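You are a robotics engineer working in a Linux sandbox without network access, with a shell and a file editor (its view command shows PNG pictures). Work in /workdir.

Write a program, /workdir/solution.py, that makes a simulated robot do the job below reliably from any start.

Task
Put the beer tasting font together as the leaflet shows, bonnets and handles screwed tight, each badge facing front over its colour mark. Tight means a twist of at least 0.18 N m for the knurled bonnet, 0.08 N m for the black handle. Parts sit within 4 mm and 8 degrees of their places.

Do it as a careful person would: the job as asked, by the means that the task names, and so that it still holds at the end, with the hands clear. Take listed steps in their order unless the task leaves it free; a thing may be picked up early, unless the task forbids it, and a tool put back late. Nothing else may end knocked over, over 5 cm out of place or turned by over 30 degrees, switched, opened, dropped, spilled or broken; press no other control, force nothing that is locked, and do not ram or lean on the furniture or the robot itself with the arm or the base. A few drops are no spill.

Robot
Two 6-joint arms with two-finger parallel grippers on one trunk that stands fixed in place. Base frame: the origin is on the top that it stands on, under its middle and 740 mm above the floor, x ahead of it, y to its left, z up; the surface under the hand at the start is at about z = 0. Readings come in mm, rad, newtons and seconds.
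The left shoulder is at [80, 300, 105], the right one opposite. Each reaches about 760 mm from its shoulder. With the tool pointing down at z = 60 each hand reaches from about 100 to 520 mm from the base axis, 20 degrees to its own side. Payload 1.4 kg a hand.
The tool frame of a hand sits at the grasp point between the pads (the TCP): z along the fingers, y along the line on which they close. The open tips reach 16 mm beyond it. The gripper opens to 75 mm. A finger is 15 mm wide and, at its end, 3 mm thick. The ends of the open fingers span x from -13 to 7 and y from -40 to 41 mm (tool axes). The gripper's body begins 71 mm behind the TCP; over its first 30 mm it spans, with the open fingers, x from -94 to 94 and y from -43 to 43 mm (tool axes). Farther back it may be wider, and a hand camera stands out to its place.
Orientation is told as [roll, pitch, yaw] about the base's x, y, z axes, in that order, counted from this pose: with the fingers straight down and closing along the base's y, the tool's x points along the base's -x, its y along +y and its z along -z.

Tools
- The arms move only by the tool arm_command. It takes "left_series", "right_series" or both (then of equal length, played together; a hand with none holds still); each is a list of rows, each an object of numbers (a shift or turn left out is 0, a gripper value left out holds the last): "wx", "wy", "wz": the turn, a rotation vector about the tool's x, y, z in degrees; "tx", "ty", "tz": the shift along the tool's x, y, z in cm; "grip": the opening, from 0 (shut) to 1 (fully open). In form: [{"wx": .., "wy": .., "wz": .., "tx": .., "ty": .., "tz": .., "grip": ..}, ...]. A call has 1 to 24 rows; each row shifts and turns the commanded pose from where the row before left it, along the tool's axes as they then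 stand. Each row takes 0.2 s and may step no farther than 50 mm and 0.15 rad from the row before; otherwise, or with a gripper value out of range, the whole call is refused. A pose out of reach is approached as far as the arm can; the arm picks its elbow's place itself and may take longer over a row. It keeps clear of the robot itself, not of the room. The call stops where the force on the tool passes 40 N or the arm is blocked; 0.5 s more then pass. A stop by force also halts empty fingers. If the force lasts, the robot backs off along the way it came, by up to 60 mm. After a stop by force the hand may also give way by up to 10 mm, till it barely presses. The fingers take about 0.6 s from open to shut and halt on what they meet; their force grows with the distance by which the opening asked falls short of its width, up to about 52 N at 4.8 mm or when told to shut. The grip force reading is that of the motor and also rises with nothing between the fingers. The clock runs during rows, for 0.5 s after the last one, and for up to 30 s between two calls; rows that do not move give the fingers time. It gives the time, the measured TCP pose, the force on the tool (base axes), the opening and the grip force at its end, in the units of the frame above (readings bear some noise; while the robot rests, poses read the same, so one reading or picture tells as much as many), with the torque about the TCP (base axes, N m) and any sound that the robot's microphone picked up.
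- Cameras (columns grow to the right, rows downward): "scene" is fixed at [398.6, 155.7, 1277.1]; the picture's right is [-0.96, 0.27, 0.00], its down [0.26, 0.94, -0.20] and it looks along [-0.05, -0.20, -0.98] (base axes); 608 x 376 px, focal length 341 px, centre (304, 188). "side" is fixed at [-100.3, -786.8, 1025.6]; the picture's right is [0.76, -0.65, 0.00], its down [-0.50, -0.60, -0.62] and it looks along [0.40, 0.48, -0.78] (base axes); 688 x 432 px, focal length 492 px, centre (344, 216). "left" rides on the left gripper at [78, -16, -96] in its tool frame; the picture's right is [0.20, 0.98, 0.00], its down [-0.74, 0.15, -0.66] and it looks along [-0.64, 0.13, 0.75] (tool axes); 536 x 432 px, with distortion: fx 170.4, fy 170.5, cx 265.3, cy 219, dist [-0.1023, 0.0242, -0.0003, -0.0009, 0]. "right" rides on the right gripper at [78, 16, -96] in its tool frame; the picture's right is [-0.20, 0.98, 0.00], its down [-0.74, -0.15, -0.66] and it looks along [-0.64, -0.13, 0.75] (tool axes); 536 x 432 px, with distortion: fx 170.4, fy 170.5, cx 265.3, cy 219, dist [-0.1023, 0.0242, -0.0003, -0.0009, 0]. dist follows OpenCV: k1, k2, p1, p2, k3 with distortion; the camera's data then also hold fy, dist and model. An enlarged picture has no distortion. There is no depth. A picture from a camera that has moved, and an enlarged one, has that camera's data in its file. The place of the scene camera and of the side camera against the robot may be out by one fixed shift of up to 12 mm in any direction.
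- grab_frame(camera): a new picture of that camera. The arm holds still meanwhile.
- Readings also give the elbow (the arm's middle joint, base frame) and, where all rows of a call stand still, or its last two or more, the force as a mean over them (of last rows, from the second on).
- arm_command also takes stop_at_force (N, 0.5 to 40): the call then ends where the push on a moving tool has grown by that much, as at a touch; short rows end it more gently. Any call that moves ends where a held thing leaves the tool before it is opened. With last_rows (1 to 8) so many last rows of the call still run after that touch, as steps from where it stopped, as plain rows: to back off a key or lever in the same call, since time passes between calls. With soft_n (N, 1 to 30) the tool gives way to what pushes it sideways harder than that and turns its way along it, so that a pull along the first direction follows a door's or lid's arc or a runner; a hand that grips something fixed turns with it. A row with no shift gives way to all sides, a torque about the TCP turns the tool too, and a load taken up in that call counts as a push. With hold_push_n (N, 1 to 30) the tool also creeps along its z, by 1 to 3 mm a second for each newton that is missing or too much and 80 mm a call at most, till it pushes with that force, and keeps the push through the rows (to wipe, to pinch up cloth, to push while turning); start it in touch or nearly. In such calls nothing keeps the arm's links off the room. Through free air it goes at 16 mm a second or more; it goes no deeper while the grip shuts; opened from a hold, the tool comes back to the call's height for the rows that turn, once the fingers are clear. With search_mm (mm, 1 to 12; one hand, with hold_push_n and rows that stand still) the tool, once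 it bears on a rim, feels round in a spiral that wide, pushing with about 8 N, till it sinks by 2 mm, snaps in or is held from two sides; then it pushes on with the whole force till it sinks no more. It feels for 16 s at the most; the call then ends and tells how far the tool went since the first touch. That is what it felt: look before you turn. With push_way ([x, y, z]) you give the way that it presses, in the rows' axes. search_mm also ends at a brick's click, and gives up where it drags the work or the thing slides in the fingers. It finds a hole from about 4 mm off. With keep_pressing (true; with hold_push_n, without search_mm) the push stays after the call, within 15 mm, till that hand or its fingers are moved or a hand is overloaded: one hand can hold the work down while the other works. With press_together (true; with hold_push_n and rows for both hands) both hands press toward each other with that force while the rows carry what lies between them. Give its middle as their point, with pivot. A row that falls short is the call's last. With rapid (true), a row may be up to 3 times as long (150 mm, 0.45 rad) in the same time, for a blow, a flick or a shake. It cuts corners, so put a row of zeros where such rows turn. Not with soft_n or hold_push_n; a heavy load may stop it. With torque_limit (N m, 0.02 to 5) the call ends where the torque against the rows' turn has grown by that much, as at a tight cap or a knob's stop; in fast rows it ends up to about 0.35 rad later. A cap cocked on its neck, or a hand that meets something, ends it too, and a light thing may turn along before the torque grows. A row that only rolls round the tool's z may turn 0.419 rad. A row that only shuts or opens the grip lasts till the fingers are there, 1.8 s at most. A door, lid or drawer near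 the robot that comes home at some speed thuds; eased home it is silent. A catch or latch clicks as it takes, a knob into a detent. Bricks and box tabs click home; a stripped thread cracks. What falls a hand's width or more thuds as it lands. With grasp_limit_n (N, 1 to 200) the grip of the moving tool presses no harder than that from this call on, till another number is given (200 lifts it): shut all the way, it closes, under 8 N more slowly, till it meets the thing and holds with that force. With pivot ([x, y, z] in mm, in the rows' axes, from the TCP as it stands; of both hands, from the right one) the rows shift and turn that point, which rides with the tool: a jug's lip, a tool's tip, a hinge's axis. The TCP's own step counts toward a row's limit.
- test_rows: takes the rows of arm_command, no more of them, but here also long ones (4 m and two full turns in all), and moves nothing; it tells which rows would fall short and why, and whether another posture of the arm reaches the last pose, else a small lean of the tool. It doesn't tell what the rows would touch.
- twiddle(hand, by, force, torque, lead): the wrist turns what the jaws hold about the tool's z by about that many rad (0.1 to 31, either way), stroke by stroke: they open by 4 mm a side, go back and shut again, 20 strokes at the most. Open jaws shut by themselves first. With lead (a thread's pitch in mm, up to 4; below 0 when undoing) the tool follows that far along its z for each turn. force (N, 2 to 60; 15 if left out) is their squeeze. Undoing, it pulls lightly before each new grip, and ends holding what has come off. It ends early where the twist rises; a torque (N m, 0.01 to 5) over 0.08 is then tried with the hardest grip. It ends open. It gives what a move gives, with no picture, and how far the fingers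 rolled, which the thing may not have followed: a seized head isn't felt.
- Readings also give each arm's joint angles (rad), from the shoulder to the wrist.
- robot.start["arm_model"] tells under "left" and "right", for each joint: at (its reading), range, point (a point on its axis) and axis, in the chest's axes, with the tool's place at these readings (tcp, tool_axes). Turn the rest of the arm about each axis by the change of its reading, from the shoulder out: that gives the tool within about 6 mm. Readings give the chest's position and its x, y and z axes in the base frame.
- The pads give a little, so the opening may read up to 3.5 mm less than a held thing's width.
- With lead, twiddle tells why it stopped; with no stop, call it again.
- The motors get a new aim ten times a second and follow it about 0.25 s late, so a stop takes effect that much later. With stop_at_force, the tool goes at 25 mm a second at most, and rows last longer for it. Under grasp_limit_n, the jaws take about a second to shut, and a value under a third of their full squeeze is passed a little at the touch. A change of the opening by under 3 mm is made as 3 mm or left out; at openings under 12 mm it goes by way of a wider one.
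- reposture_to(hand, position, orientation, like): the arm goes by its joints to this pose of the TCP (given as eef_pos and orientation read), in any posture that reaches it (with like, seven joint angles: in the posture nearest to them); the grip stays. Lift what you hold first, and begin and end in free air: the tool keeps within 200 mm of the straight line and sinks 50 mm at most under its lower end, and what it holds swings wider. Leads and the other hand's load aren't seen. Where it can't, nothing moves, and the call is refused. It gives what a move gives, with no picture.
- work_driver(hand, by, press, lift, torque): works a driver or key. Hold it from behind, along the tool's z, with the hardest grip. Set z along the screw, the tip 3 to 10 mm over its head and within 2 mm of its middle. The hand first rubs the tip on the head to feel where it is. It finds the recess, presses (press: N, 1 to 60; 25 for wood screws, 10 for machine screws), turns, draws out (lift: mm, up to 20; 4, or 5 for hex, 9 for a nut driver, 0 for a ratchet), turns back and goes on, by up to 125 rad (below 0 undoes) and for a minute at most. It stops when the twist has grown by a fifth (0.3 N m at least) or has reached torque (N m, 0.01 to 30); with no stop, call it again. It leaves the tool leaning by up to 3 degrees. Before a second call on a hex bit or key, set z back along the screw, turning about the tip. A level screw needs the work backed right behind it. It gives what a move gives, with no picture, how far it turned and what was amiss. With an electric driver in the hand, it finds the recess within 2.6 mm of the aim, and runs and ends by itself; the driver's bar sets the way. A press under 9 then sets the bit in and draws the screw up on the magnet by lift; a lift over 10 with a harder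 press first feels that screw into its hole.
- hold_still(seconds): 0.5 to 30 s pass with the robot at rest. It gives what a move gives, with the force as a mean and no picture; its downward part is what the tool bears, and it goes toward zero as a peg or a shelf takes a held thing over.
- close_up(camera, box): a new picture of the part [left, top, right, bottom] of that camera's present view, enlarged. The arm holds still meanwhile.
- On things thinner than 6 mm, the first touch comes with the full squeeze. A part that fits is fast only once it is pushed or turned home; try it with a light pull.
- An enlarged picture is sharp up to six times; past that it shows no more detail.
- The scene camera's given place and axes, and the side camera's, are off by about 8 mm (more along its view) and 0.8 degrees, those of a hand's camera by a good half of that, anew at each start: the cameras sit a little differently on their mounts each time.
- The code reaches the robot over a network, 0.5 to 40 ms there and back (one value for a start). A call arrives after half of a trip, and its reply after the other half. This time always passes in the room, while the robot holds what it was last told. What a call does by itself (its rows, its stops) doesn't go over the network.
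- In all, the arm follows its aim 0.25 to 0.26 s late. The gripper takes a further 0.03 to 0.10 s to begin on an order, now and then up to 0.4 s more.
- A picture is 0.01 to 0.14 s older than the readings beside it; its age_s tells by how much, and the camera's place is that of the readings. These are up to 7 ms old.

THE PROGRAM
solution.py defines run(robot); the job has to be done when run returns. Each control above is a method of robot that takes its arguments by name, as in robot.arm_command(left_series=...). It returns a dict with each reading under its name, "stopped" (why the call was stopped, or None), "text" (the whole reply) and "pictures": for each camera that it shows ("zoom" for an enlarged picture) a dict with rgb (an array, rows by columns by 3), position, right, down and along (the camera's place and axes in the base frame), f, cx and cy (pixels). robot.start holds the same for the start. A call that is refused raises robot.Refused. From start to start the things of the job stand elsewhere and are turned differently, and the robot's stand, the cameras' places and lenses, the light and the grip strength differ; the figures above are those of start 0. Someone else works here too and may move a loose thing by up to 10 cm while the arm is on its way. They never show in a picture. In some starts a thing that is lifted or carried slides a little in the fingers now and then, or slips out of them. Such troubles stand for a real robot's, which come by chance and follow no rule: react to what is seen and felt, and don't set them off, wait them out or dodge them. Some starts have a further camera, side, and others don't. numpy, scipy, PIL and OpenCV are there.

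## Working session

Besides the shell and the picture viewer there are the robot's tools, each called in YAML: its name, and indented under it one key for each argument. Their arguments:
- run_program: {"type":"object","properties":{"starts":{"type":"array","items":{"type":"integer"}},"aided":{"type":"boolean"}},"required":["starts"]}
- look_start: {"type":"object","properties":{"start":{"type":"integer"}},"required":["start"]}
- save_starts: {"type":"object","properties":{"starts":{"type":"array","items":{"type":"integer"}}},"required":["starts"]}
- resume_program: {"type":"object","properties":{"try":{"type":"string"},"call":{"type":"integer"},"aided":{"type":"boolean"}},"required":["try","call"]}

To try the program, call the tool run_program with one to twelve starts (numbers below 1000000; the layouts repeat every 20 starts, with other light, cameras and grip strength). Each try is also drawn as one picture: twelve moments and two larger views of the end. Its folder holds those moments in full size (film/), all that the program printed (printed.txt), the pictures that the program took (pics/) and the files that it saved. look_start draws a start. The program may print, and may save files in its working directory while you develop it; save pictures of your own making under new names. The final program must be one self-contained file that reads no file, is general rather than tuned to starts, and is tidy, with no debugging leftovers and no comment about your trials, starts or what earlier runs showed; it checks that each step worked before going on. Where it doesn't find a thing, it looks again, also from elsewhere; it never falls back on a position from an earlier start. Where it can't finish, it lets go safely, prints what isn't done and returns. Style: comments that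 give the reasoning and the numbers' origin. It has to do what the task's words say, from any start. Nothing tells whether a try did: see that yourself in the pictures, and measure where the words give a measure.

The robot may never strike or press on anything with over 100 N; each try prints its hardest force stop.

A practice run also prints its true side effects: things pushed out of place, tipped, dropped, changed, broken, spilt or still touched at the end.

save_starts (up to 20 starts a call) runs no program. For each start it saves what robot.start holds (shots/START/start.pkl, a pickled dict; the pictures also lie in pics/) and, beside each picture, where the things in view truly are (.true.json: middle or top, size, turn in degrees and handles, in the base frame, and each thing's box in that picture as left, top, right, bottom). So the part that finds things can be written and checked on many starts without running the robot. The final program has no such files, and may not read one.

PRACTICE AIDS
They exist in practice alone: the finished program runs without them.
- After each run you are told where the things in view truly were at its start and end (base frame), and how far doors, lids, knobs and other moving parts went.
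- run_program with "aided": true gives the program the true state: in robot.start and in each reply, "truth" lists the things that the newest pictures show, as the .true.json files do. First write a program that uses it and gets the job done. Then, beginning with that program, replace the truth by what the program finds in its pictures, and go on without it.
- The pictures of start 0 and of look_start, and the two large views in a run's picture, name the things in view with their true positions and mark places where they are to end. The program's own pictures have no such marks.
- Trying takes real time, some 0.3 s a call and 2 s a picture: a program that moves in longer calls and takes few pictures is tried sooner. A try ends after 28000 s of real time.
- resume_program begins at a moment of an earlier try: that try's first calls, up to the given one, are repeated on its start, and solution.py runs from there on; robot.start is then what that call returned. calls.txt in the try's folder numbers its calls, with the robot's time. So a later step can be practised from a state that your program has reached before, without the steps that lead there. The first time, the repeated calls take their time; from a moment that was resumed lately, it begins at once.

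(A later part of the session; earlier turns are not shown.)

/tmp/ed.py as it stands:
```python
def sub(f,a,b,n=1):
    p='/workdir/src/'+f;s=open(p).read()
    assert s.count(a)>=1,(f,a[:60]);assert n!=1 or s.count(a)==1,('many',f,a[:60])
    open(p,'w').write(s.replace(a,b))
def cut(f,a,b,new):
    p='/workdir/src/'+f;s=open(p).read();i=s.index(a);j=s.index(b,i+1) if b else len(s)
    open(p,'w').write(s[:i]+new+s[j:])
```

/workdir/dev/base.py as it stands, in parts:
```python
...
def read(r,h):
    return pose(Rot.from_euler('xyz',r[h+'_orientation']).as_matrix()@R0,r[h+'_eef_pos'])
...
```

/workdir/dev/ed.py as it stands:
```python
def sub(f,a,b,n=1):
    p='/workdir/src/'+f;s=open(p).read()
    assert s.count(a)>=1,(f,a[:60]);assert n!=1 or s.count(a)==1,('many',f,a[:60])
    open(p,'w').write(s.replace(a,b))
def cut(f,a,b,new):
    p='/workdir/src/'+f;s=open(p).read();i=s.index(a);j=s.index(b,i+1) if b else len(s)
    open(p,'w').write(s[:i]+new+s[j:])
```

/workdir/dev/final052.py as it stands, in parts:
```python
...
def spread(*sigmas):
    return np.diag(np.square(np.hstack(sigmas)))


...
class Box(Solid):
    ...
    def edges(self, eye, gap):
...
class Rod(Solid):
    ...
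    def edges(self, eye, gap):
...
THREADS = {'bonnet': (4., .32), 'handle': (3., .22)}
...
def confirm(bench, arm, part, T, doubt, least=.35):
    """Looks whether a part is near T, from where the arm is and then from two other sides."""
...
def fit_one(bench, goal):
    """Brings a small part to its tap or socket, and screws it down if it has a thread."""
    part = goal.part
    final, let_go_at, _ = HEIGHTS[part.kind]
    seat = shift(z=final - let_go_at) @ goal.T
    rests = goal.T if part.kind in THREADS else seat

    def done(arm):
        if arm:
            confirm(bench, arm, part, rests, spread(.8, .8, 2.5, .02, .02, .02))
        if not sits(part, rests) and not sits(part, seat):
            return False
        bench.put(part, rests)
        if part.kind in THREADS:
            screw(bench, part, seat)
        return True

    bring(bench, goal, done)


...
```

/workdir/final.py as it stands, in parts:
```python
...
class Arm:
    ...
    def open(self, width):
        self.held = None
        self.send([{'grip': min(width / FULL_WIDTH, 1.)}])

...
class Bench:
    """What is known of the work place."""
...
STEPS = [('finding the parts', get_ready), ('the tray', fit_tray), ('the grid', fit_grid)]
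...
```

View /tmp/s.jpg

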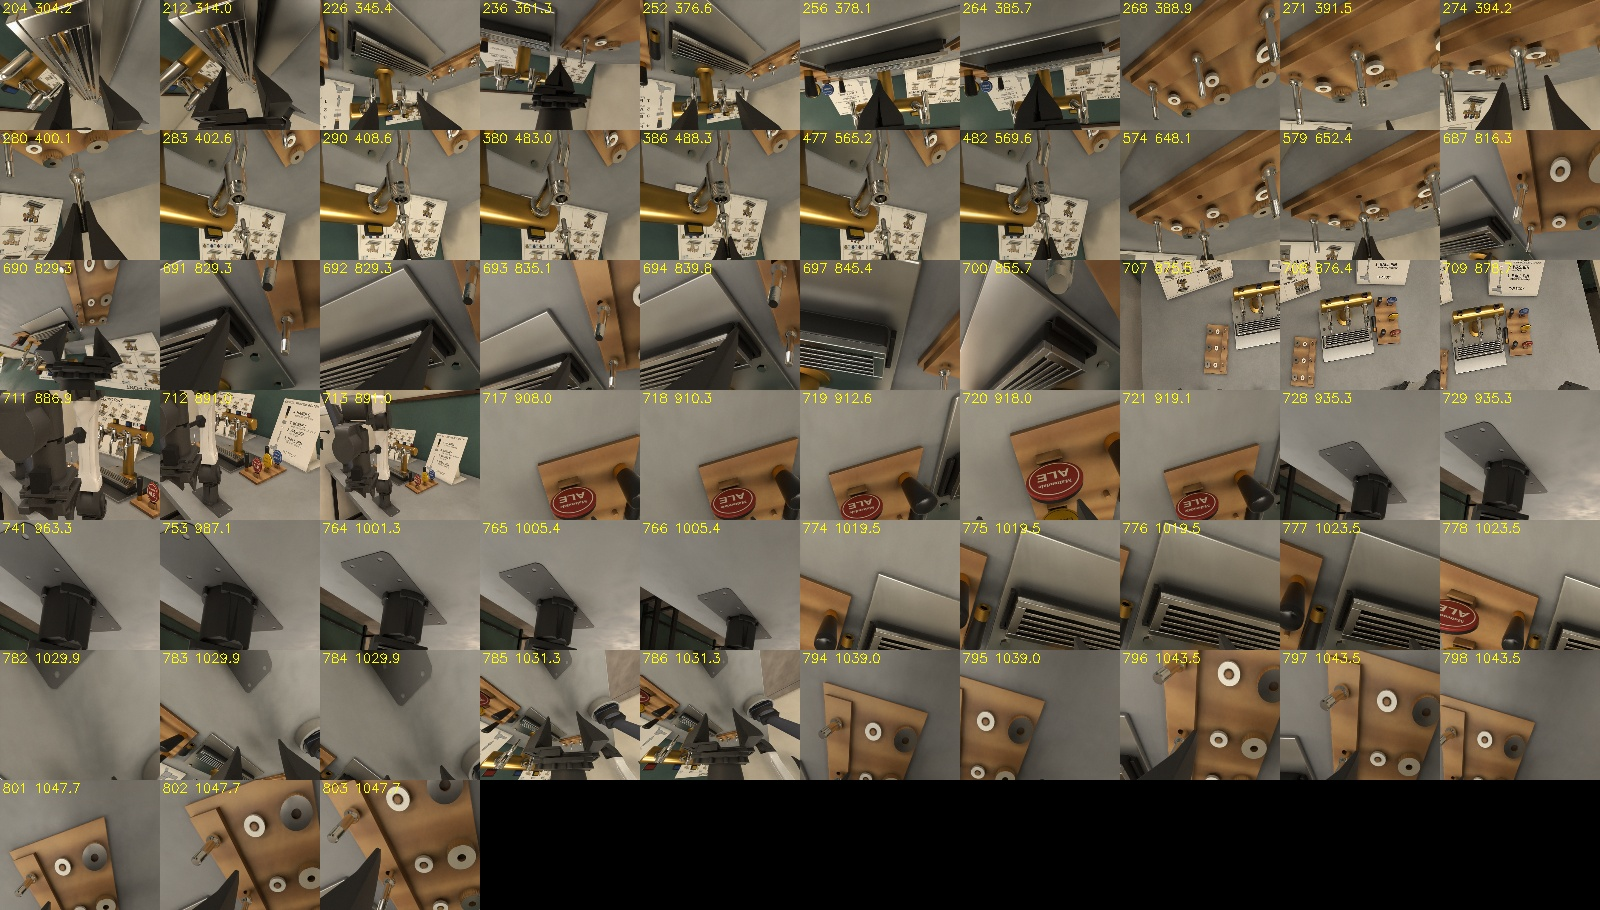

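```bash
cd /workdir; python - <<'E'
import glob,cv2,numpy as np,re
d='runs/052_start153'
T={int(l.split()[0]):l.split()[1] for l in open(d+'/calls.txt')}
fs=sorted(glob.glob(d+'/pics/*_zoom.png'),key=lambda f:int(f.split('/')[-1].split('_')[0]))
fs=[f for f in fs if 1050<float(T.get(int(f.split('/')[-1].split('_')[0]),0))<1420]
print(len(fs))
ims=[]
for f in fs[:60]:
    n=int(f.split('/')[-1].split('_')[0]);im=cv2.resize(cv2.imread(f),(160,130));cv2.putText(im,f'{n} {T[n]}',(2,12),0,.42,(0,255,255),1);ims.append(im)
while len(ims)%10: ims.append(ims[0]*0)
A=np.vstack([np.hstack(ims[i:i+10]) for i in range(0,len(ims),10)])
B=np.hstack([cv2.resize(cv2.imread(f'{d}/pics/{n}_zoom.png'),(400,322)) for n in (280,290,482,579)])
cv2.imwrite('/tmp/s.jpg',np.vstack([B,A]))
E
sed -n 1,292p src/g_hunt.py | sed -n 95,292p
```

```text
58
    trials = []
    for part.T in poses:
        part.doubt = resting_doubt(part, part.T, slide)
        fit = arm.match(part, pictures, budget=1000, keep=2)
        trials.append((fit.all_round * math.sqrt(fit.hits), part.T @ twist(fit.x)))
    return [T for _, T in sorted(trials, key=lambda trial: -trial[0]) if not known(arm.bench, part, T)]


def identify(arm, part, point):
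    """Tries all the ways in which the part could rest on the sight line through the point.
    Returns how sure a find is: SURE, LIKELY or 0."""
    bench = arm.bench
    pictures = arm.pictures((point, part.radius + 35), wide=False)
    eye, poses = pictures[0].C[:3, 3], resting_poses(bench, part, point, 16)
    if part.kind == 'bonnet':
        poses.append(poses[0] @ shift(z=part.height) @ turn(X, math.pi))
    poses = [shift(*(eye - point)[:2] * (apply(T, part.middle)[2] - point[2]) / (eye - point)[2]) @ T for T in poses]
    poses += [T for T in stored_places(bench, part) if math.dist(T[:2, 3], point[:2]) < 50]
    found = try_poses(arm, part, poses, 6, pictures)
    if found and abs(found[0][2, 2]) < .8:
        # It may lie askew, across an edge or on a peg.
        T, middle = found[0], shift(*apply(found[0], part.middle))
        across_it = unit(np.cross(T[:3, 2], Z))
        found = try_poses(arm, part, [shift(z=z) @ middle @ turn(across_it, slope) @ inv(middle) @ T
                                      for slope in np.linspace(-.4, .4, 5) for z in (-3, 0, 3)], 4, pictures)
    for T in found[:1]:
        if part.kind != 'badge' and abs(T[2, 2]) < .8:
            T = shift(*T[:3, 3]) @ turn(Z, math.atan2(T[1, 2], T[0, 2])) @ turn(Y, lean_of(T))
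        part.T, part.doubt = T, resting_doubt(part, T, 3, askew=2.)
        return next((least for least in (SURE, LIKELY) if arm.sight(part, pictures, least, keep=5)), 0.)
    return 0.


def holds_up(bench, part):
    """A chance fit, to a bolt or to the plate's edge, does not hold up from another side."""
    for turned_by in (.6, -.6):
        arm = go_and_see(bench, part.centre(), 120 + part.radius, 35 * DEG, turned_by)
        if not arm or look_at_part(arm, part, LIKELY) or arm.in_view(part, part.T, arm.tool()) < .5:
            return True
    LOG('refuted', part.name, part.centre())
    bench.forget(part)
    return False


def scan(bench, part, point, reach, tilt=10 * DEG):
    """Looks for a small part within reach of the point, with a hand's camera."""
    arm = go_and_see(bench, point, 200, tilt)
    if arm is None:
        return False
    pictures, level = arm.pictures((point, reach + 40)), max(ground(bench, point), BOARD_TOP) + 2
    sight_marks(arm, point, pictures)
    view = TopView(pictures, level, bench.blockers(part))
    feature = view.oddness(PATCHES[part.kind][1] + 25)
    view.only_near(point, reach + 50)
    spots = [np.r_[T[:2, 3], level] for T in view.patches(feature, *PATCHES[part.kind], 4)]
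    if part.kind in ('washer', 'bonnet'):
        # These may be of the table's colour, but their outline is the same however they stand.
        steps = lattice(*[(reach, min(reach / 2, 33))] * 2)
        poses = [resting_poses(bench, part, point + (*step, 0), 0)[0] for step in steps]
        spots[:0] = [apply(T, part.middle) for T in try_poses(arm, part, poses, 10, pictures[1:])[:1]]
    for spot in spots:
        found = identify(arm, part, spot)
        if found == SURE or found and holds_up(bench, part):
            return True
        if found:
            arm = go_and_see(bench, point, 200, tilt) or arm
    return False


def seek(bench, thing):
    """Finds a board, the tray or the grid: from the fixed cameras, or else from the hands."""
    if find(bench, thing, bench.overview()):
        return
    for y in (400, -450, 0):
        arm = go_and_see(bench, np.array([340., bench.font.T[1, 3] + y, 0.]), 380, 10 * DEG)
        if arm and find(bench, thing, {arm.hand: arm.pictures()}):
            return
    raise Stuck(f'the {thing.name} is nowhere to be seen')


def find_on_font(bench, part, T):
    """Looks whether a small part that was lost over its place T has got there, or sticks there
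    askew. One view cannot tell a lean from a shift, so two are fitted together."""
    if part.kind not in PATCHES or part.T[2, 3] < 150 or math.dist(part.T[:2, 3], T[:2, 3]) > 25:
        return False
    centre, views = apply(T, part.middle), []
    for turned_by in (-.7, .7):
        arm = go_and_see(bench, centre, 150, 55 * DEG, turned_by)
        pictures = arm and arm.pictures((centre, part.radius + 35))
        if arm and arm.sight(bench.font, pictures):
            views.append((pictures[1], part.solids))
    fit = search(views, T, spread(2, 2, 6, .1, .1, .05), bench.blockers(part), budget=15000, keep=8)
    bench.note('left', part, [p for p, _ in views], fit)
    if min(fit.score, fit.all_round) > .42:
        bench.put(part, fit.T, spread(1, 1, 1, .03, .03, .03))
    return part in bench.things


def hunt(bench, part):
    """Finds a lost part: round where it was, where the fixed cameras see something odd that
    has changed, and at last by sweeping the table and the corners under the font."""
    if part.board:
        visit(bench, part.board)
    last, part.board = part.centre() * [1, 1, 0] + BOARD_TOP * Z, None
    if ground(bench, last) + part.height > part.centre()[2]:
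        part.doubt = resting_doubt(part, part.T, 3)
        arm = go_and_see(bench, part.centre(), 120 + part.radius, 35 * DEG)
        if arm and look_at_part(arm, part, .5, wary=True):
            return
    if part.kind not in PATCHES:
        return seek(bench, part)
    # Washers and bonnets show too few edges in a view of the whole neighbourhood to be sure of them.
    if any(scan(bench, part, last, reach) for reach in (30, 100)[part.kind not in ('washer', 'bonnet'):]):
        return
    for name, pictures in bench.overview().items():
        view = TopView(pictures, BOARD_TOP + 2, bench.blockers(part))
        feature = view.oddness(PATCHES[part.kind][1] + 25)
        view.only_table(bench.font)
        if name in bench.earlier:
            feature = np.minimum(feature, view.change(TopView(bench.earlier[name], BOARD_TOP + 2, [bench.pole])))
        for T in view.patches(feature, *PATCHES[part.kind], 3):
            if scan(bench, part, T[:3, 3] + BOARD_TOP * Z, 30):
                return
    spots = [np.array([x, y, BOARD_TOP]) for x in (200, 370, 540) for y in range(-680, 681, 170)]
    for spot in sorted(spots, key=lambda spot: math.dist(spot, last))[:12]:
        if scan(bench, part, spot, 110, 30 * DEG):
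            return
    raise Stuck(f'the {part.name} is nowhere to be seen')


def visit(bench, board):
    """Looks at a board from near, and returns the arm that did. If someone has moved the board,
    it is sought anew, and its parts go along."""
    for tilt in (15 * DEG, 25 * DEG, 5 * DEG):
        arm = go_and_see(bench, board.centre() - 25 * X, 250, tilt)
        if arm and arm.sight(board, arm.pictures((board.centre(), 140)), .55, wary=True):
            return arm
        seek(bench, board)
    raise Failed(f'the {board.name} is not to be seen from near')


def colours_at(pictures, points):
    """Which of the three colours is at which of three points."""
    chromas = []
    for picture, point in zip(pictures, points):
        pixels = picture.pixels(apply(inv(picture.C), point)).round().astype(int).clip(0, picture.size - 1)
        rgb = np.median(picture.rgb[pixels[:, 1], pixels[:, 0]], axis=0)
        chromas.append(rgb / (rgb.sum() + 20))
    return max(itertools.permutations(COLOURS), key=lambda names: sum(c @ COLOURS[n] for c, n in zip(chromas, names)))


def read_marks(bench):
    """Each hand looks at the font from two sides, to learn its arm's errors. Returns the
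    colours of the marks, from the left."""
    font, colours = bench.font, None
    for arm in bench.arms.values():
        bench.clear_for(arm)
        calibrate(arm)
        sightings = 0
        for tilt, turned_by in ((55, 0.), (40, .6), (30, 0.), (60, .4)):
            T = viewpoint(arm, apply(font.T, (-70, 0, 150)), 260, tilt * DEG, turned_by * SIDE[arm.hand])
            if T is not None and sightings < 2:
                arm.travel(T, FULL_WIDTH)
                pictures = arm.pictures((font.centre() + 40 * Z, 180))
                sightings += arm.sight(font, pictures, .55, wary=True)
                if sightings and not colours:
                    patch = np.c_[np.zeros(15), lattice((6, 3), (2, 2))]
                    marks = [apply(font.T, patch + (-7.75, y, 206.3)) for y in (TAP_PITCH, 0, -TAP_PITCH)]
                    colours = colours_at(pictures[1:] * 3, marks)
        if not sightings:
            raise Failed(f'the {arm.hand} hand does not see the font')
    return colours


def check_boards(bench):
    """Looks at the parts on each board, reads the badges' colours, and finds what has strayed."""
    missing = []
    for board in bench.boards:
        arm = visit(bench, board)
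        for kind, *_ in STORED[board.name]:
            row = [part for part in bench.things if part.board is board and part.kind == kind]
            pictures = [arm.pictures((part.centre(), part.radius + 25), wide=False)[0] for part in row]
            if kind == 'badge':
                # The top of the face, which the badge in front does not hide.
                patch = np.c_[np.full(15, -3.4), lattice((8, 4), (2, 2)) + (0, 65)]
                for part, colour in zip(row, colours_at(pictures, [apply(part.T, patch) for part in row])):
                    part.solids, part.colour, part.name = part_model(kind, colour).solids, colour, f'{colour} badge'
            missing += [part for part, picture in zip(row, pictures) if not arm.sight(part, [picture], .45)]
    LOG('missing', [p.name for p in missing])
    for part in missing:
        bench.forget(part)
    # These were gone before the first pictures, so a change since then does not point to them.
    earlier, bench.earlier = bench.earlier, {}
    for part in missing:
        part.board = None
        hunt(bench, part)
        LOG('found', part.name, part.centre(), part.T[:3, 2])
    bench.earlier = earlier
```

View /tmp/s.jpg

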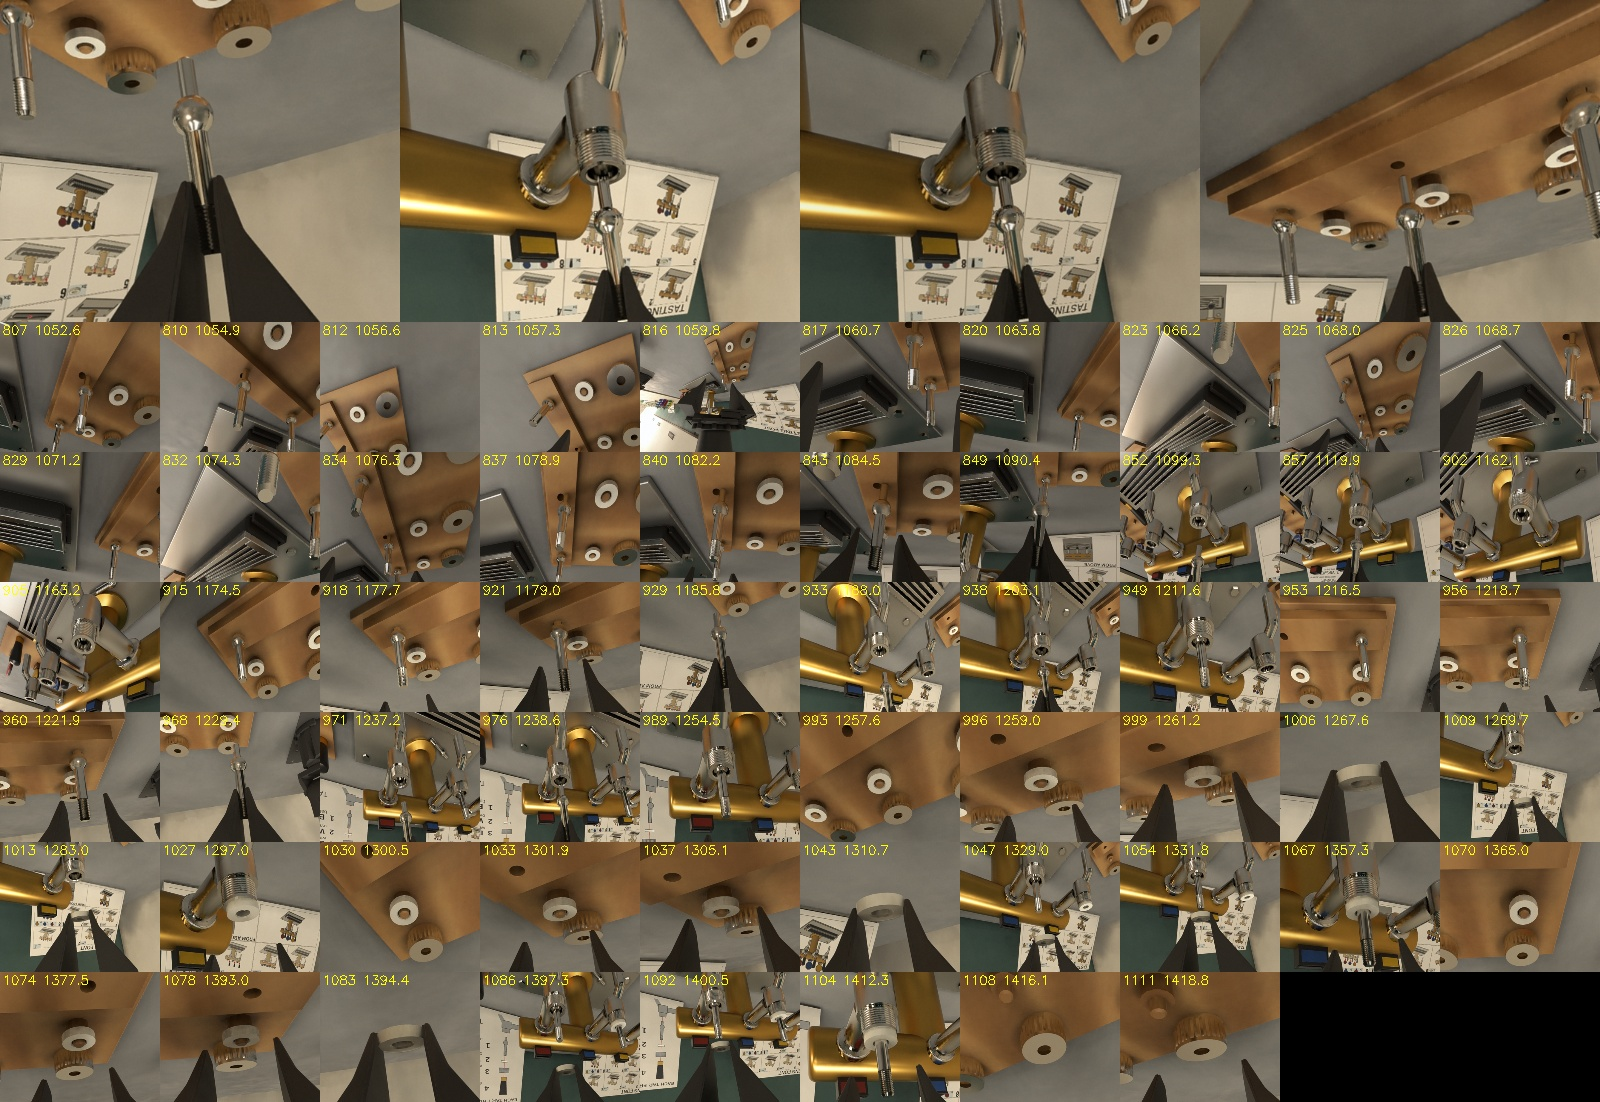

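```bash
cd /workdir; cat dev/e24.py; grep -n "def sight" -A32 src/e_arm.py; grep -h "confirm pin" -B1 runs/04[0-9]*/printed.txt runs/03[5-9]*/printed.txt | grep -o "pin[0-9.]*/[0-9]*[^ ]* *\(confirm\)\?" | tail -5; grep -h "confirm pin" runs/049*/printed.txt runs/048*/printed.txt | head -3 | cut -c1-250
cat > dev/e25.py <<'E'
def run(robot):
    bench = Bench(robot)
    for _, step in STEPS[:4]:
        step(bench)
E
./mk dev/e25.py
```

```text
def experiment(robot):
    b=Bench(robot); get_ready(b)
    for p in b.parts:
        if p.board is None and p.kind in PATCHES: print(p.name,p.centre().round(0),p.T[:3,2].round(2))
    print('font',b.font.T[:2,3].round(0), 'base', [a.posture.x[Posture.BASE].round(2) for a in b.arms.values()])
329:    def sight(self, thing, pictures, least=.35, wary=False, **effort):
330-        """Fits a thing. If the share least of its edges is found, the misfit is shared out
331-        between the thing's pose and the arm's errors. Returns whether it was."""
332-        fit = self.match(thing, pictures, **effort)
333-        if thing.radius > 100 and (wary or fit.score < .6 and fit.hits > 40 and not thing.kind):
334-            fit = self.second_look(thing, pictures, fit)
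335-        (rate, prior), C = self.expect(thing), pictures[0].C
336-        self.bench.note(self.hand, thing, pictures, fit)
337-        if min(fit.score, fit.all_round) < least or fit.hits < 20:
338-            return False
339-        self.bench.learn(rate, prior, fit)
340-        self.bench.correct(thing, prior, fit)
341-        C = thing.T @ inv(fit.T) @ C
342-        for picture in pictures:
343-            picture.C = C
344-        if self.held:
345-            self.held.T = self.tool() @ self.grip
346-        return True
347-
348-
349-def joint_steps(a, b, step):
350-    """Joint readings from a (left out) to b that move the tool by about step mm each."""
351-    turn_rate = np.abs([b[0] - a[0], (b - a)[1:4].sum(), b[4] - a[4], b[5] - a[5]])
352-    count = max(np.linalg.norm((b - a) * JOINT_LEVERS), 320 * np.linalg.norm(turn_rate)) / step
353-    return np.linspace(a, b, math.ceil(count + 1e-9) + 1)[1:]
354-
355-
356-@functools.lru_cache(maxsize=None)
357-def part_outline(part):
358-    """Points with radii that cover a part."""
359-    if part.kind in ('tray', 'grid'):
360-        return np.array([(x, y, z, 0) for x in np.linspace(-135, 135, 19)
361-                         for y in (-28, 0, 28) for z in (0, part.height)])
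```

run_program:
  starts: [153]
  aided: true

```text
start 153: the program crashed; ended at 13 s after 12 calls; force stops 0; side effects: none; picture: runs/053_start153/film.png
truly, at the start (base frame, mm): ball pin middle [188.0, 182.0, 43.0], turned -101.0 degrees; nylon washer middle [197.0, 226.0, 21.0], turned -101.0 degrees; yellow beer badge middle [388.0, -327.0, 48.0], turned -94.0 degrees; ball pin middle [262.0, 167.0, 43.0], turned -101.0 degrees; nylon washer middle [271.0, 211.0, 21.0], turned -101.0 degrees; blue beer badge middle [463.0, -333.0, 48.0], turned -94.0 degrees; ball pin middle [335.0, 152.0, 43.0], turned -101.0 degrees; nylon washer middle [344.0, 197.0, 21.0], turned -101.0 degrees; red beer badge middle [314.0, -322.0, 48.0], turned -94.0 degrees; narrow drip tray middle [265.0, 435.0, 11.0], turned -21.0 degrees; drip grid middle [384.0, -499.0, 7.0], turned -177.0 degrees; knurled bonnet middle [206.0, 269.0, 18.0], turned -101.0 degrees; black handle middle [319.0, -249.0, 48.0], turned -94.0 degrees; knurled bonnet middle [279.0, 255.0, 18.0], turned -101.0 degrees; black handle middle [384.0, -221.0, 12.0], turned 85.0 degrees; knurled bonnet middle [353.0, 240.0, 18.0], turned -101.0 degrees
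truly, at the end (base frame, mm): ball pin middle [188.0, 182.0, 43.0], turned -101.0 degrees; nylon washer middle [197.0, 226.0, 21.0], turned -101.0 degrees; yellow beer badge middle [388.0, -327.0, 48.0], turned -94.0 degrees; ball pin middle [262.0, 167.0, 43.0], turned -101.0 degrees; nylon washer middle [271.0, 211.0, 21.0], turned -101.0 degrees; blue beer badge middle [463.0, -333.0, 48.0], turned -94.0 degrees; ball pin middle [335.0, 152.0, 43.0], turned -101.0 degrees; nylon washer middle [344.0, 197.0, 21.0], turned -101.0 degrees; red beer badge middle [314.0, -322.0, 48.0], turned -94.0 degrees; narrow drip tray middle [265.0, 435.0, 11.0], turned -21.0 degrees; drip grid middle [384.0, -499.0, 7.0], turned -177.0 degrees; knurled bonnet middle [206.0, 269.0, 18.0], turned -101.0 degrees; black handle middle [319.0, -249.0, 48.0], turned -94.0 degrees; knurled bonnet middle [279.0, 255.0, 18.0], turned -101.0 degrees; black handle middle [384.0, -221.0, 12.0], turned 85.0 degrees; knurled bonnet middle [353.0, 240.0, 18.0], turned -101.0 degrees
Traceback (most recent call last):
  File "solution.py", line 2798, in run
    step(bench)
    ~~~~^^^^^^^
  File "solution.py", line 2681, in get_ready
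    survey(bench)
    ~~~~~~^^^^^^^
  File "solution.py", line 1627, in survey
    find_font(bench, views)
    ~~~~~~~~~^^^^^^^^^^^^^^
  File "solution.py", line 1573, in find_font
    bench.note(camera, font, [most_central(pictures, fits[camera].T[:3, 3])], fits[camera])
    ~~~~~~~~~~^^^^^^^^^^^^^^^^^^^^^^^^^^^^^^^^^^^^^^^^^^^^^^^^^^^^^^^^^^^^^^^^^^^^^^^^^^^^^
  File "solution.py", line 2765, in note
    LOG('fit', NOTES[0], camera, thing.name, f'{min(fit.score,fit.all_round):.2f} {fit.hits:.0f} x', fit.x[:3], fit.x[3:] / DEG, 'sd', np.sqrt(np.diag(fit.cov))[:3])
    ~~~^^^^^^^^^^^^^^^^^^^^^^^^^^^^^^^^^^^^^^^^^^^^^^^^^^^^^^^^^^^^^^^^^^^^^^^^^^^^^^^^^^^^^^^^^^^^^^^^^^^^^^^^^^^^^^^^^^^^^^^^^^^^^^^^^^^^^^^^^^^^^^^^^^^^^^^^^^^^^^
  File "solution.py", line 2754, in LOG
    with open('log.txt', 'a') as f: print(f'[{SPY.n}]', *a, file=f)
                                              ^^^
NameError: name 'SPY' is not defined. Did you mean: 'Spy'?
```

```bash
cd /workdir; cat > dev/e25.py <<'E'
def experiment(robot):
    bench = Bench(robot)
    for _, step in STEPS[:4]:
        step(bench)
E
./mk dev/e25.py; for k in pin washer bonnet handle; do cat runs/0[34]*/log.txt 2>/dev/null | grep -B1 "confirm $k" | grep " fit .* $k " | awk '{print $6}' | sort -n | python -c "
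import sys,numpy as np
a=np.array([float(x) for x in sys.stdin]);print('$k',len(a),np.percentile(a,[0,1,3,10,25,50]).round(2),np.sort(a)[:8])"; done
```

```text
pin 112 [0.57 0.59 0.62 0.67 0.71 0.75] [0.57 0.59 0.61 0.62 0.62 0.62 0.62 0.62]
washer 112 [0.68 0.69 0.7  0.75 0.77 0.81] [0.68 0.69 0.69 0.7  0.71 0.71 0.72 0.72]
bonnet 114 [0.69 0.69 0.7  0.71 0.75 0.78] [0.69 0.69 0.69 0.7  0.7  0.7  0.7  0.7 ]
handle 114 [0.41 0.46 0.49 0.51 0.59 0.66] [0.41 0.46 0.48 0.49 0.49 0.5  0.5  0.5 ]
```

run_program:
  starts: [153]
  aided: true

```text
start 153: the program ran to its end; ended at 638 s after 418 calls; force stops 0; side effects: none; picture: runs/054_start153/film.png
truly, at the start (base frame, mm): ball pin middle [188.0, 182.0, 43.0], turned -101.0 degrees; nylon washer middle [197.0, 226.0, 21.0], turned -101.0 degrees; yellow beer badge middle [388.0, -327.0, 48.0], turned -94.0 degrees; ball pin middle [262.0, 167.0, 43.0], turned -101.0 degrees; nylon washer middle [271.0, 211.0, 21.0], turned -101.0 degrees; blue beer badge middle [463.0, -333.0, 48.0], turned -94.0 degrees; ball pin middle [335.0, 152.0, 43.0], turned -101.0 degrees; nylon washer middle [344.0, 197.0, 21.0], turned -101.0 degrees; red beer badge middle [314.0, -322.0, 48.0], turned -94.0 degrees; narrow drip tray middle [265.0, 435.0, 11.0], turned -21.0 degrees; drip grid middle [384.0, -499.0, 7.0], turned -177.0 degrees; knurled bonnet middle [206.0, 269.0, 18.0], turned -101.0 degrees; black handle middle [319.0, -249.0, 48.0], turned -94.0 degrees; knurled bonnet middle [279.0, 255.0, 18.0], turned -101.0 degrees; black handle middle [384.0, -221.0, 12.0], turned 85.0 degrees; knurled bonnet middle [353.0, 240.0, 18.0], turned -101.0 degrees
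truly, at the end (base frame, mm): ball pin middle [355.0, -145.0, 205.0], turned -165.0 degrees; nylon washer middle [197.0, 226.0, 21.0], turned -101.0 degrees; yellow beer badge middle [388.0, -327.0, 48.0], turned -94.0 degrees; ball pin middle [355.0, 45.0, 205.0], turned -120.0 degrees; nylon washer middle [271.0, 211.0, 21.0], turned -101.0 degrees; blue beer badge middle [463.0, -333.0, 48.0], turned -94.0 degrees; ball pin middle [355.0, -50.0, 205.0], turned -120.0 degrees; nylon washer middle [344.0, 196.0, 21.0], turned -101.0 degrees; red beer badge middle [314.0, -322.0, 48.0], turned -94.0 degrees; narrow drip tray middle [336.0, -50.0, 19.0], turned -90.0 degrees; drip grid middle [337.0, -50.0, 31.0], turned -90.0 degrees; knurled bonnet middle [206.0, 269.0, 18.0], turned -101.0 degrees; black handle middle [319.0, -249.0, 48.0], turned -94.0 degrees; knurled bonnet middle [279.0, 255.0, 18.0], turned -101.0 degrees; black handle middle [384.0, -221.0, 12.0], turned 85.0 degrees; knurled bonnet middle [353.0, 240.0, 18.0], turned -101.0 degrees
```

```bash
cd /workdir; sed -n '/carry pin/,$p' runs/054_start153/log.txt | grep -v "fit .* font\|board" | cut -c1-130 | head -60; sed -n 1,60p src/g_hunt.py | grep -n "SURE\|def known" -A6 | head -40
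```

```text
[295] carry pin left final 0.99 [-1.9  0.  57.1  0.   2.5  0. ] 0
[303] fit 75 left pin 0.73 89 x [ 0.33 -1.13 -0.11] [ 0.24 -0.2   0.  ] sd [0.74 0.38 0.85]
[306] fit 77 left pin 0.69 113 x [ 0.06  0.03 -0.47] [ 0.24 -0.24 -0.  ] sd [0.89 0.35 0.7 ]
[309] fit 79 left pin 0.61 122 x [ 0.21 -0.09 -0.46] [-0.08  0.11 -0.  ] sd [0.74 0.25 0.29]
[313] in hand [13.45  8.58 -0.86]
[313] fit 80 left pin 0.55 34 x [0.52 0.04 0.5 ] [ 0.08 -0.19 -0.05] sd [1.26 0.26 0.72]
[316] in hand [ 9.55 10.57 -0.28]
[316] fit 82 left pin 0.60 37 x [ 0.79 -0.08  0.27] [-0.03 -0.45  0.03] sd [1.64 0.31 1.07]
[321] over [ 0.27 -0.38 33.91]
[323] in hand [14.64  9.39 -2.4 ]
[323] fit 84 left pin 0.56 36 x [ 0.04 -0.03 -0.16] [-0.    0.05  0.  ] sd [1.27 0.3  0.83]
[324] over [-0.3  -0.61 29.8 ]
[325] down [0. 0. 0.] [-0.98 -0.97 24.27] [3.0, -2.9, 3.5]
[326] down [0. 0. 0.] [-1.64 -0.68 18.64] [-4.0, 3.4, -6.9]
[327] down [0. 0. 0.] [ 0.85  0.67 12.2 ] [5.6, -4.3, 5.3]
[328] down [0. 0. 0.] [0.72 0.51 5.76] [3.9, -4.2, 5.2]
[329] down [0. 0. 0.] [ 0.07 -0.12  1.74] [2.2, -1.2, 2.6]
[330] down [0. 0. 0.] [ 0.09 -0.49  0.03] [3.1, -3.5, 4.9]
[334] fit 86 left pin 0.73 102 x [ 0.02  0.1  -0.27] [ 0.03 -0.11 -0.  ] sd [0.68 0.57 0.69]
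[334] confirm pin [ 0.02  0.08 -0.27  0.02 -0.11 -0.  ]
[334] checkpoint 334
[334] carry pin right final 1.0 [-1.9  0.  57.1  0.   2.5  0. ] 0
[342] fit 88 right pin 0.60 75 x [-0.95 -0.47 -0.37] [ 0.22 -0.13  0.  ] sd [0.78 0.46 0.9 ]
[345] fit 90 right pin 0.64 115 x [ 0.17  0.06 -0.28] [ 0.16 -0.24  0.  ] sd [0.9  0.3  0.64]
[348] fit 92 right pin 0.67 135 x [ 0.23 -0.09 -0.11] [0.04 0.   0.01] sd [0.67 0.22 0.22]
[353] in hand [29.12 22.09  8.89]
[353] fit 93 right pin 0.73 51 x [-0.28  0.13 -0.01] [ 0.17  0.12 -0.11] sd [1.36 0.25 0.63]
[357] in hand [22.02 14.84  3.21]
[357] fit 95 right pin 0.64 45 x [-0.04 -0.01  0.04] [ 0.02 -0.02 -0.01] sd [1.31 0.32 0.66]
[363] over [-0.04  0.4  33.27]
[365] second look 0.37
[365] in hand [24.13 18.67  5.07]
[365] fit 97 right pin 0.68 47 x [ 0.04 -0.09  0.08] [-0.12 -0.02  0.07] sd [1.27 0.32 0.66]
[369] over [-0.3  -0.26 29.62]
[370] down [0. 0. 0.] [ 0.1  -0.16 23.07] [2.2, 2.2, 3.0]
[371] down [0. 0. 0.] [ 0.42  0.37 17.31] [2.4, 0.0, 1.5]
[372] down [0. 0. 0.] [-0.26  0.22 11.16] [3.5, 1.8, 4.4]
[373] down [0. 0. 0.] [-0.65 -0.18 10.24] [-0.6, -0.1, 2.1]
[373] rub 10.2
[374] down [-1.6 -1.2  0. ] [-1.57 -1.12  6.16] [0.9, 0.9, 1.7]
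[375] down [-1.6 -1.2  0. ] [-1.83 -0.93  0.73] [3.2, 1.7, 2.3]
[379] fit 99 right pin 0.80 109 x [-0.01 -0.07 -0.33] [0.15 0.1  0.  ] sd [0.68 0.58 0.62]
[379] confirm pin [-0.01 -0.06 -0.32  0.14  0.1  -0.  ]
[379] checkpoint 379
[379] carry pin right final 0.98 [-1.9  0.  57.1  0.   2.5  0. ] 0
[383] fit 101 right pin 0.71 84 x [-0.47  0.46 -0.27] [ 0.19 -0.26  0.  ] sd [0.71 0.4  0.82]
[386] fit 103 right pin 0.74 125 x [ 0.21  0.4  -0.12] [-0.03 -0.17 -0.  ] sd [0.83 0.29 0.58]
[391] fit 105 right pin 0.68 136 x [ 0.27  0.02 -0.31] [-0.02  0.12 -0.01] sd [0.61 0.22 0.25]
[397] in hand [25.61 18.48  5.75]
[397] fit 106 right pin 0.70 47 x [ 0.07 -0.28  0.37] [-0.24  0.02  0.16] sd [1.29 0.28 0.63]
[400] in hand [25.95 21.87  7.93]
[400] fit 108 right pin 0.68 48 x [-0.01 -0.03  0.06] [ 0.06 -0.07 -0.03] sd [1.27 0.3  0.67]
[404] over [ 0.56 -0.19 32.56]
[406] second look 0.48
[406] in hand [25.59 21.77  7.35]
[406] fit 110 right pin 0.65 48 x [ 0.07 -0.05  0.02] [-0.02 -0.08  0.02] sd [1.2  0.3  0.63]
[409] over [-0.32  0.08 30.92]
[410] down [0. 0. 0.] [-0.04 -0.37 26.25] [1.5, 0.8, 2.5]
[411] down [0. 0. 0.] [-0.11  0.04 20.21] [1.0, 0.7, 2.1]
[412] down [0. 0. 0.] [ 0.13  0.51 14.06] [4.1, 2.2, 5.1]
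13:SURE, LIKELY = .6, .45
14-
15-
16-def ground(bench, point):
17-    """The height of what a part would lie on there: table, board, plate, tray or grid."""
18-    heights = np.arange(44.5, 0, -1)
19-    line = np.column_stack([np.tile(point[:2], (len(heights), 1)), heights])
```

```bash
cd /workdir; cat > /tmp/e.py <<'E'
exec(open('/workdir/dev/ed.py').read())
sub('j_job.py',"""    rests = goal.T if part.kind in THREADS else seat
""","""    rests = goal.T if part.kind in THREADS else seat
    # The streaks on an empty chrome tap can pass for a third of a bright part's edges.
    least = .5 if part.kind in ('pin', 'washer', 'bonnet') else .35
""")
sub('j_job.py',"confirm(bench, arm, part, rests, spread(.8, .8, 2.5, .02, .02, .02))","confirm(bench, arm, part, rests, spread(.8, .8, 2.5, .02, .02, .02), least)")
E
python /tmp/e.py; ./mk final; diff solution.py dev/final052.py; cp solution.py dev/final055.py
```

```text
unused local hides {'eye'}
unused local measures {'picture', 'T', 'blockers'}
unused local edges {'eye'}
2580,2581d2579
<     # The streaks on an empty chrome tap can pass for a third of a bright part's edges.
<     least = .5 if part.kind in ('pin', 'washer', 'bonnet') else .35
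2585c2583
<             confirm(bench, arm, part, rests, spread(.8, .8, 2.5, .02, .02, .02), least)
---
>             confirm(bench, arm, part, rests, spread(.8, .8, 2.5, .02, .02, .02))
```

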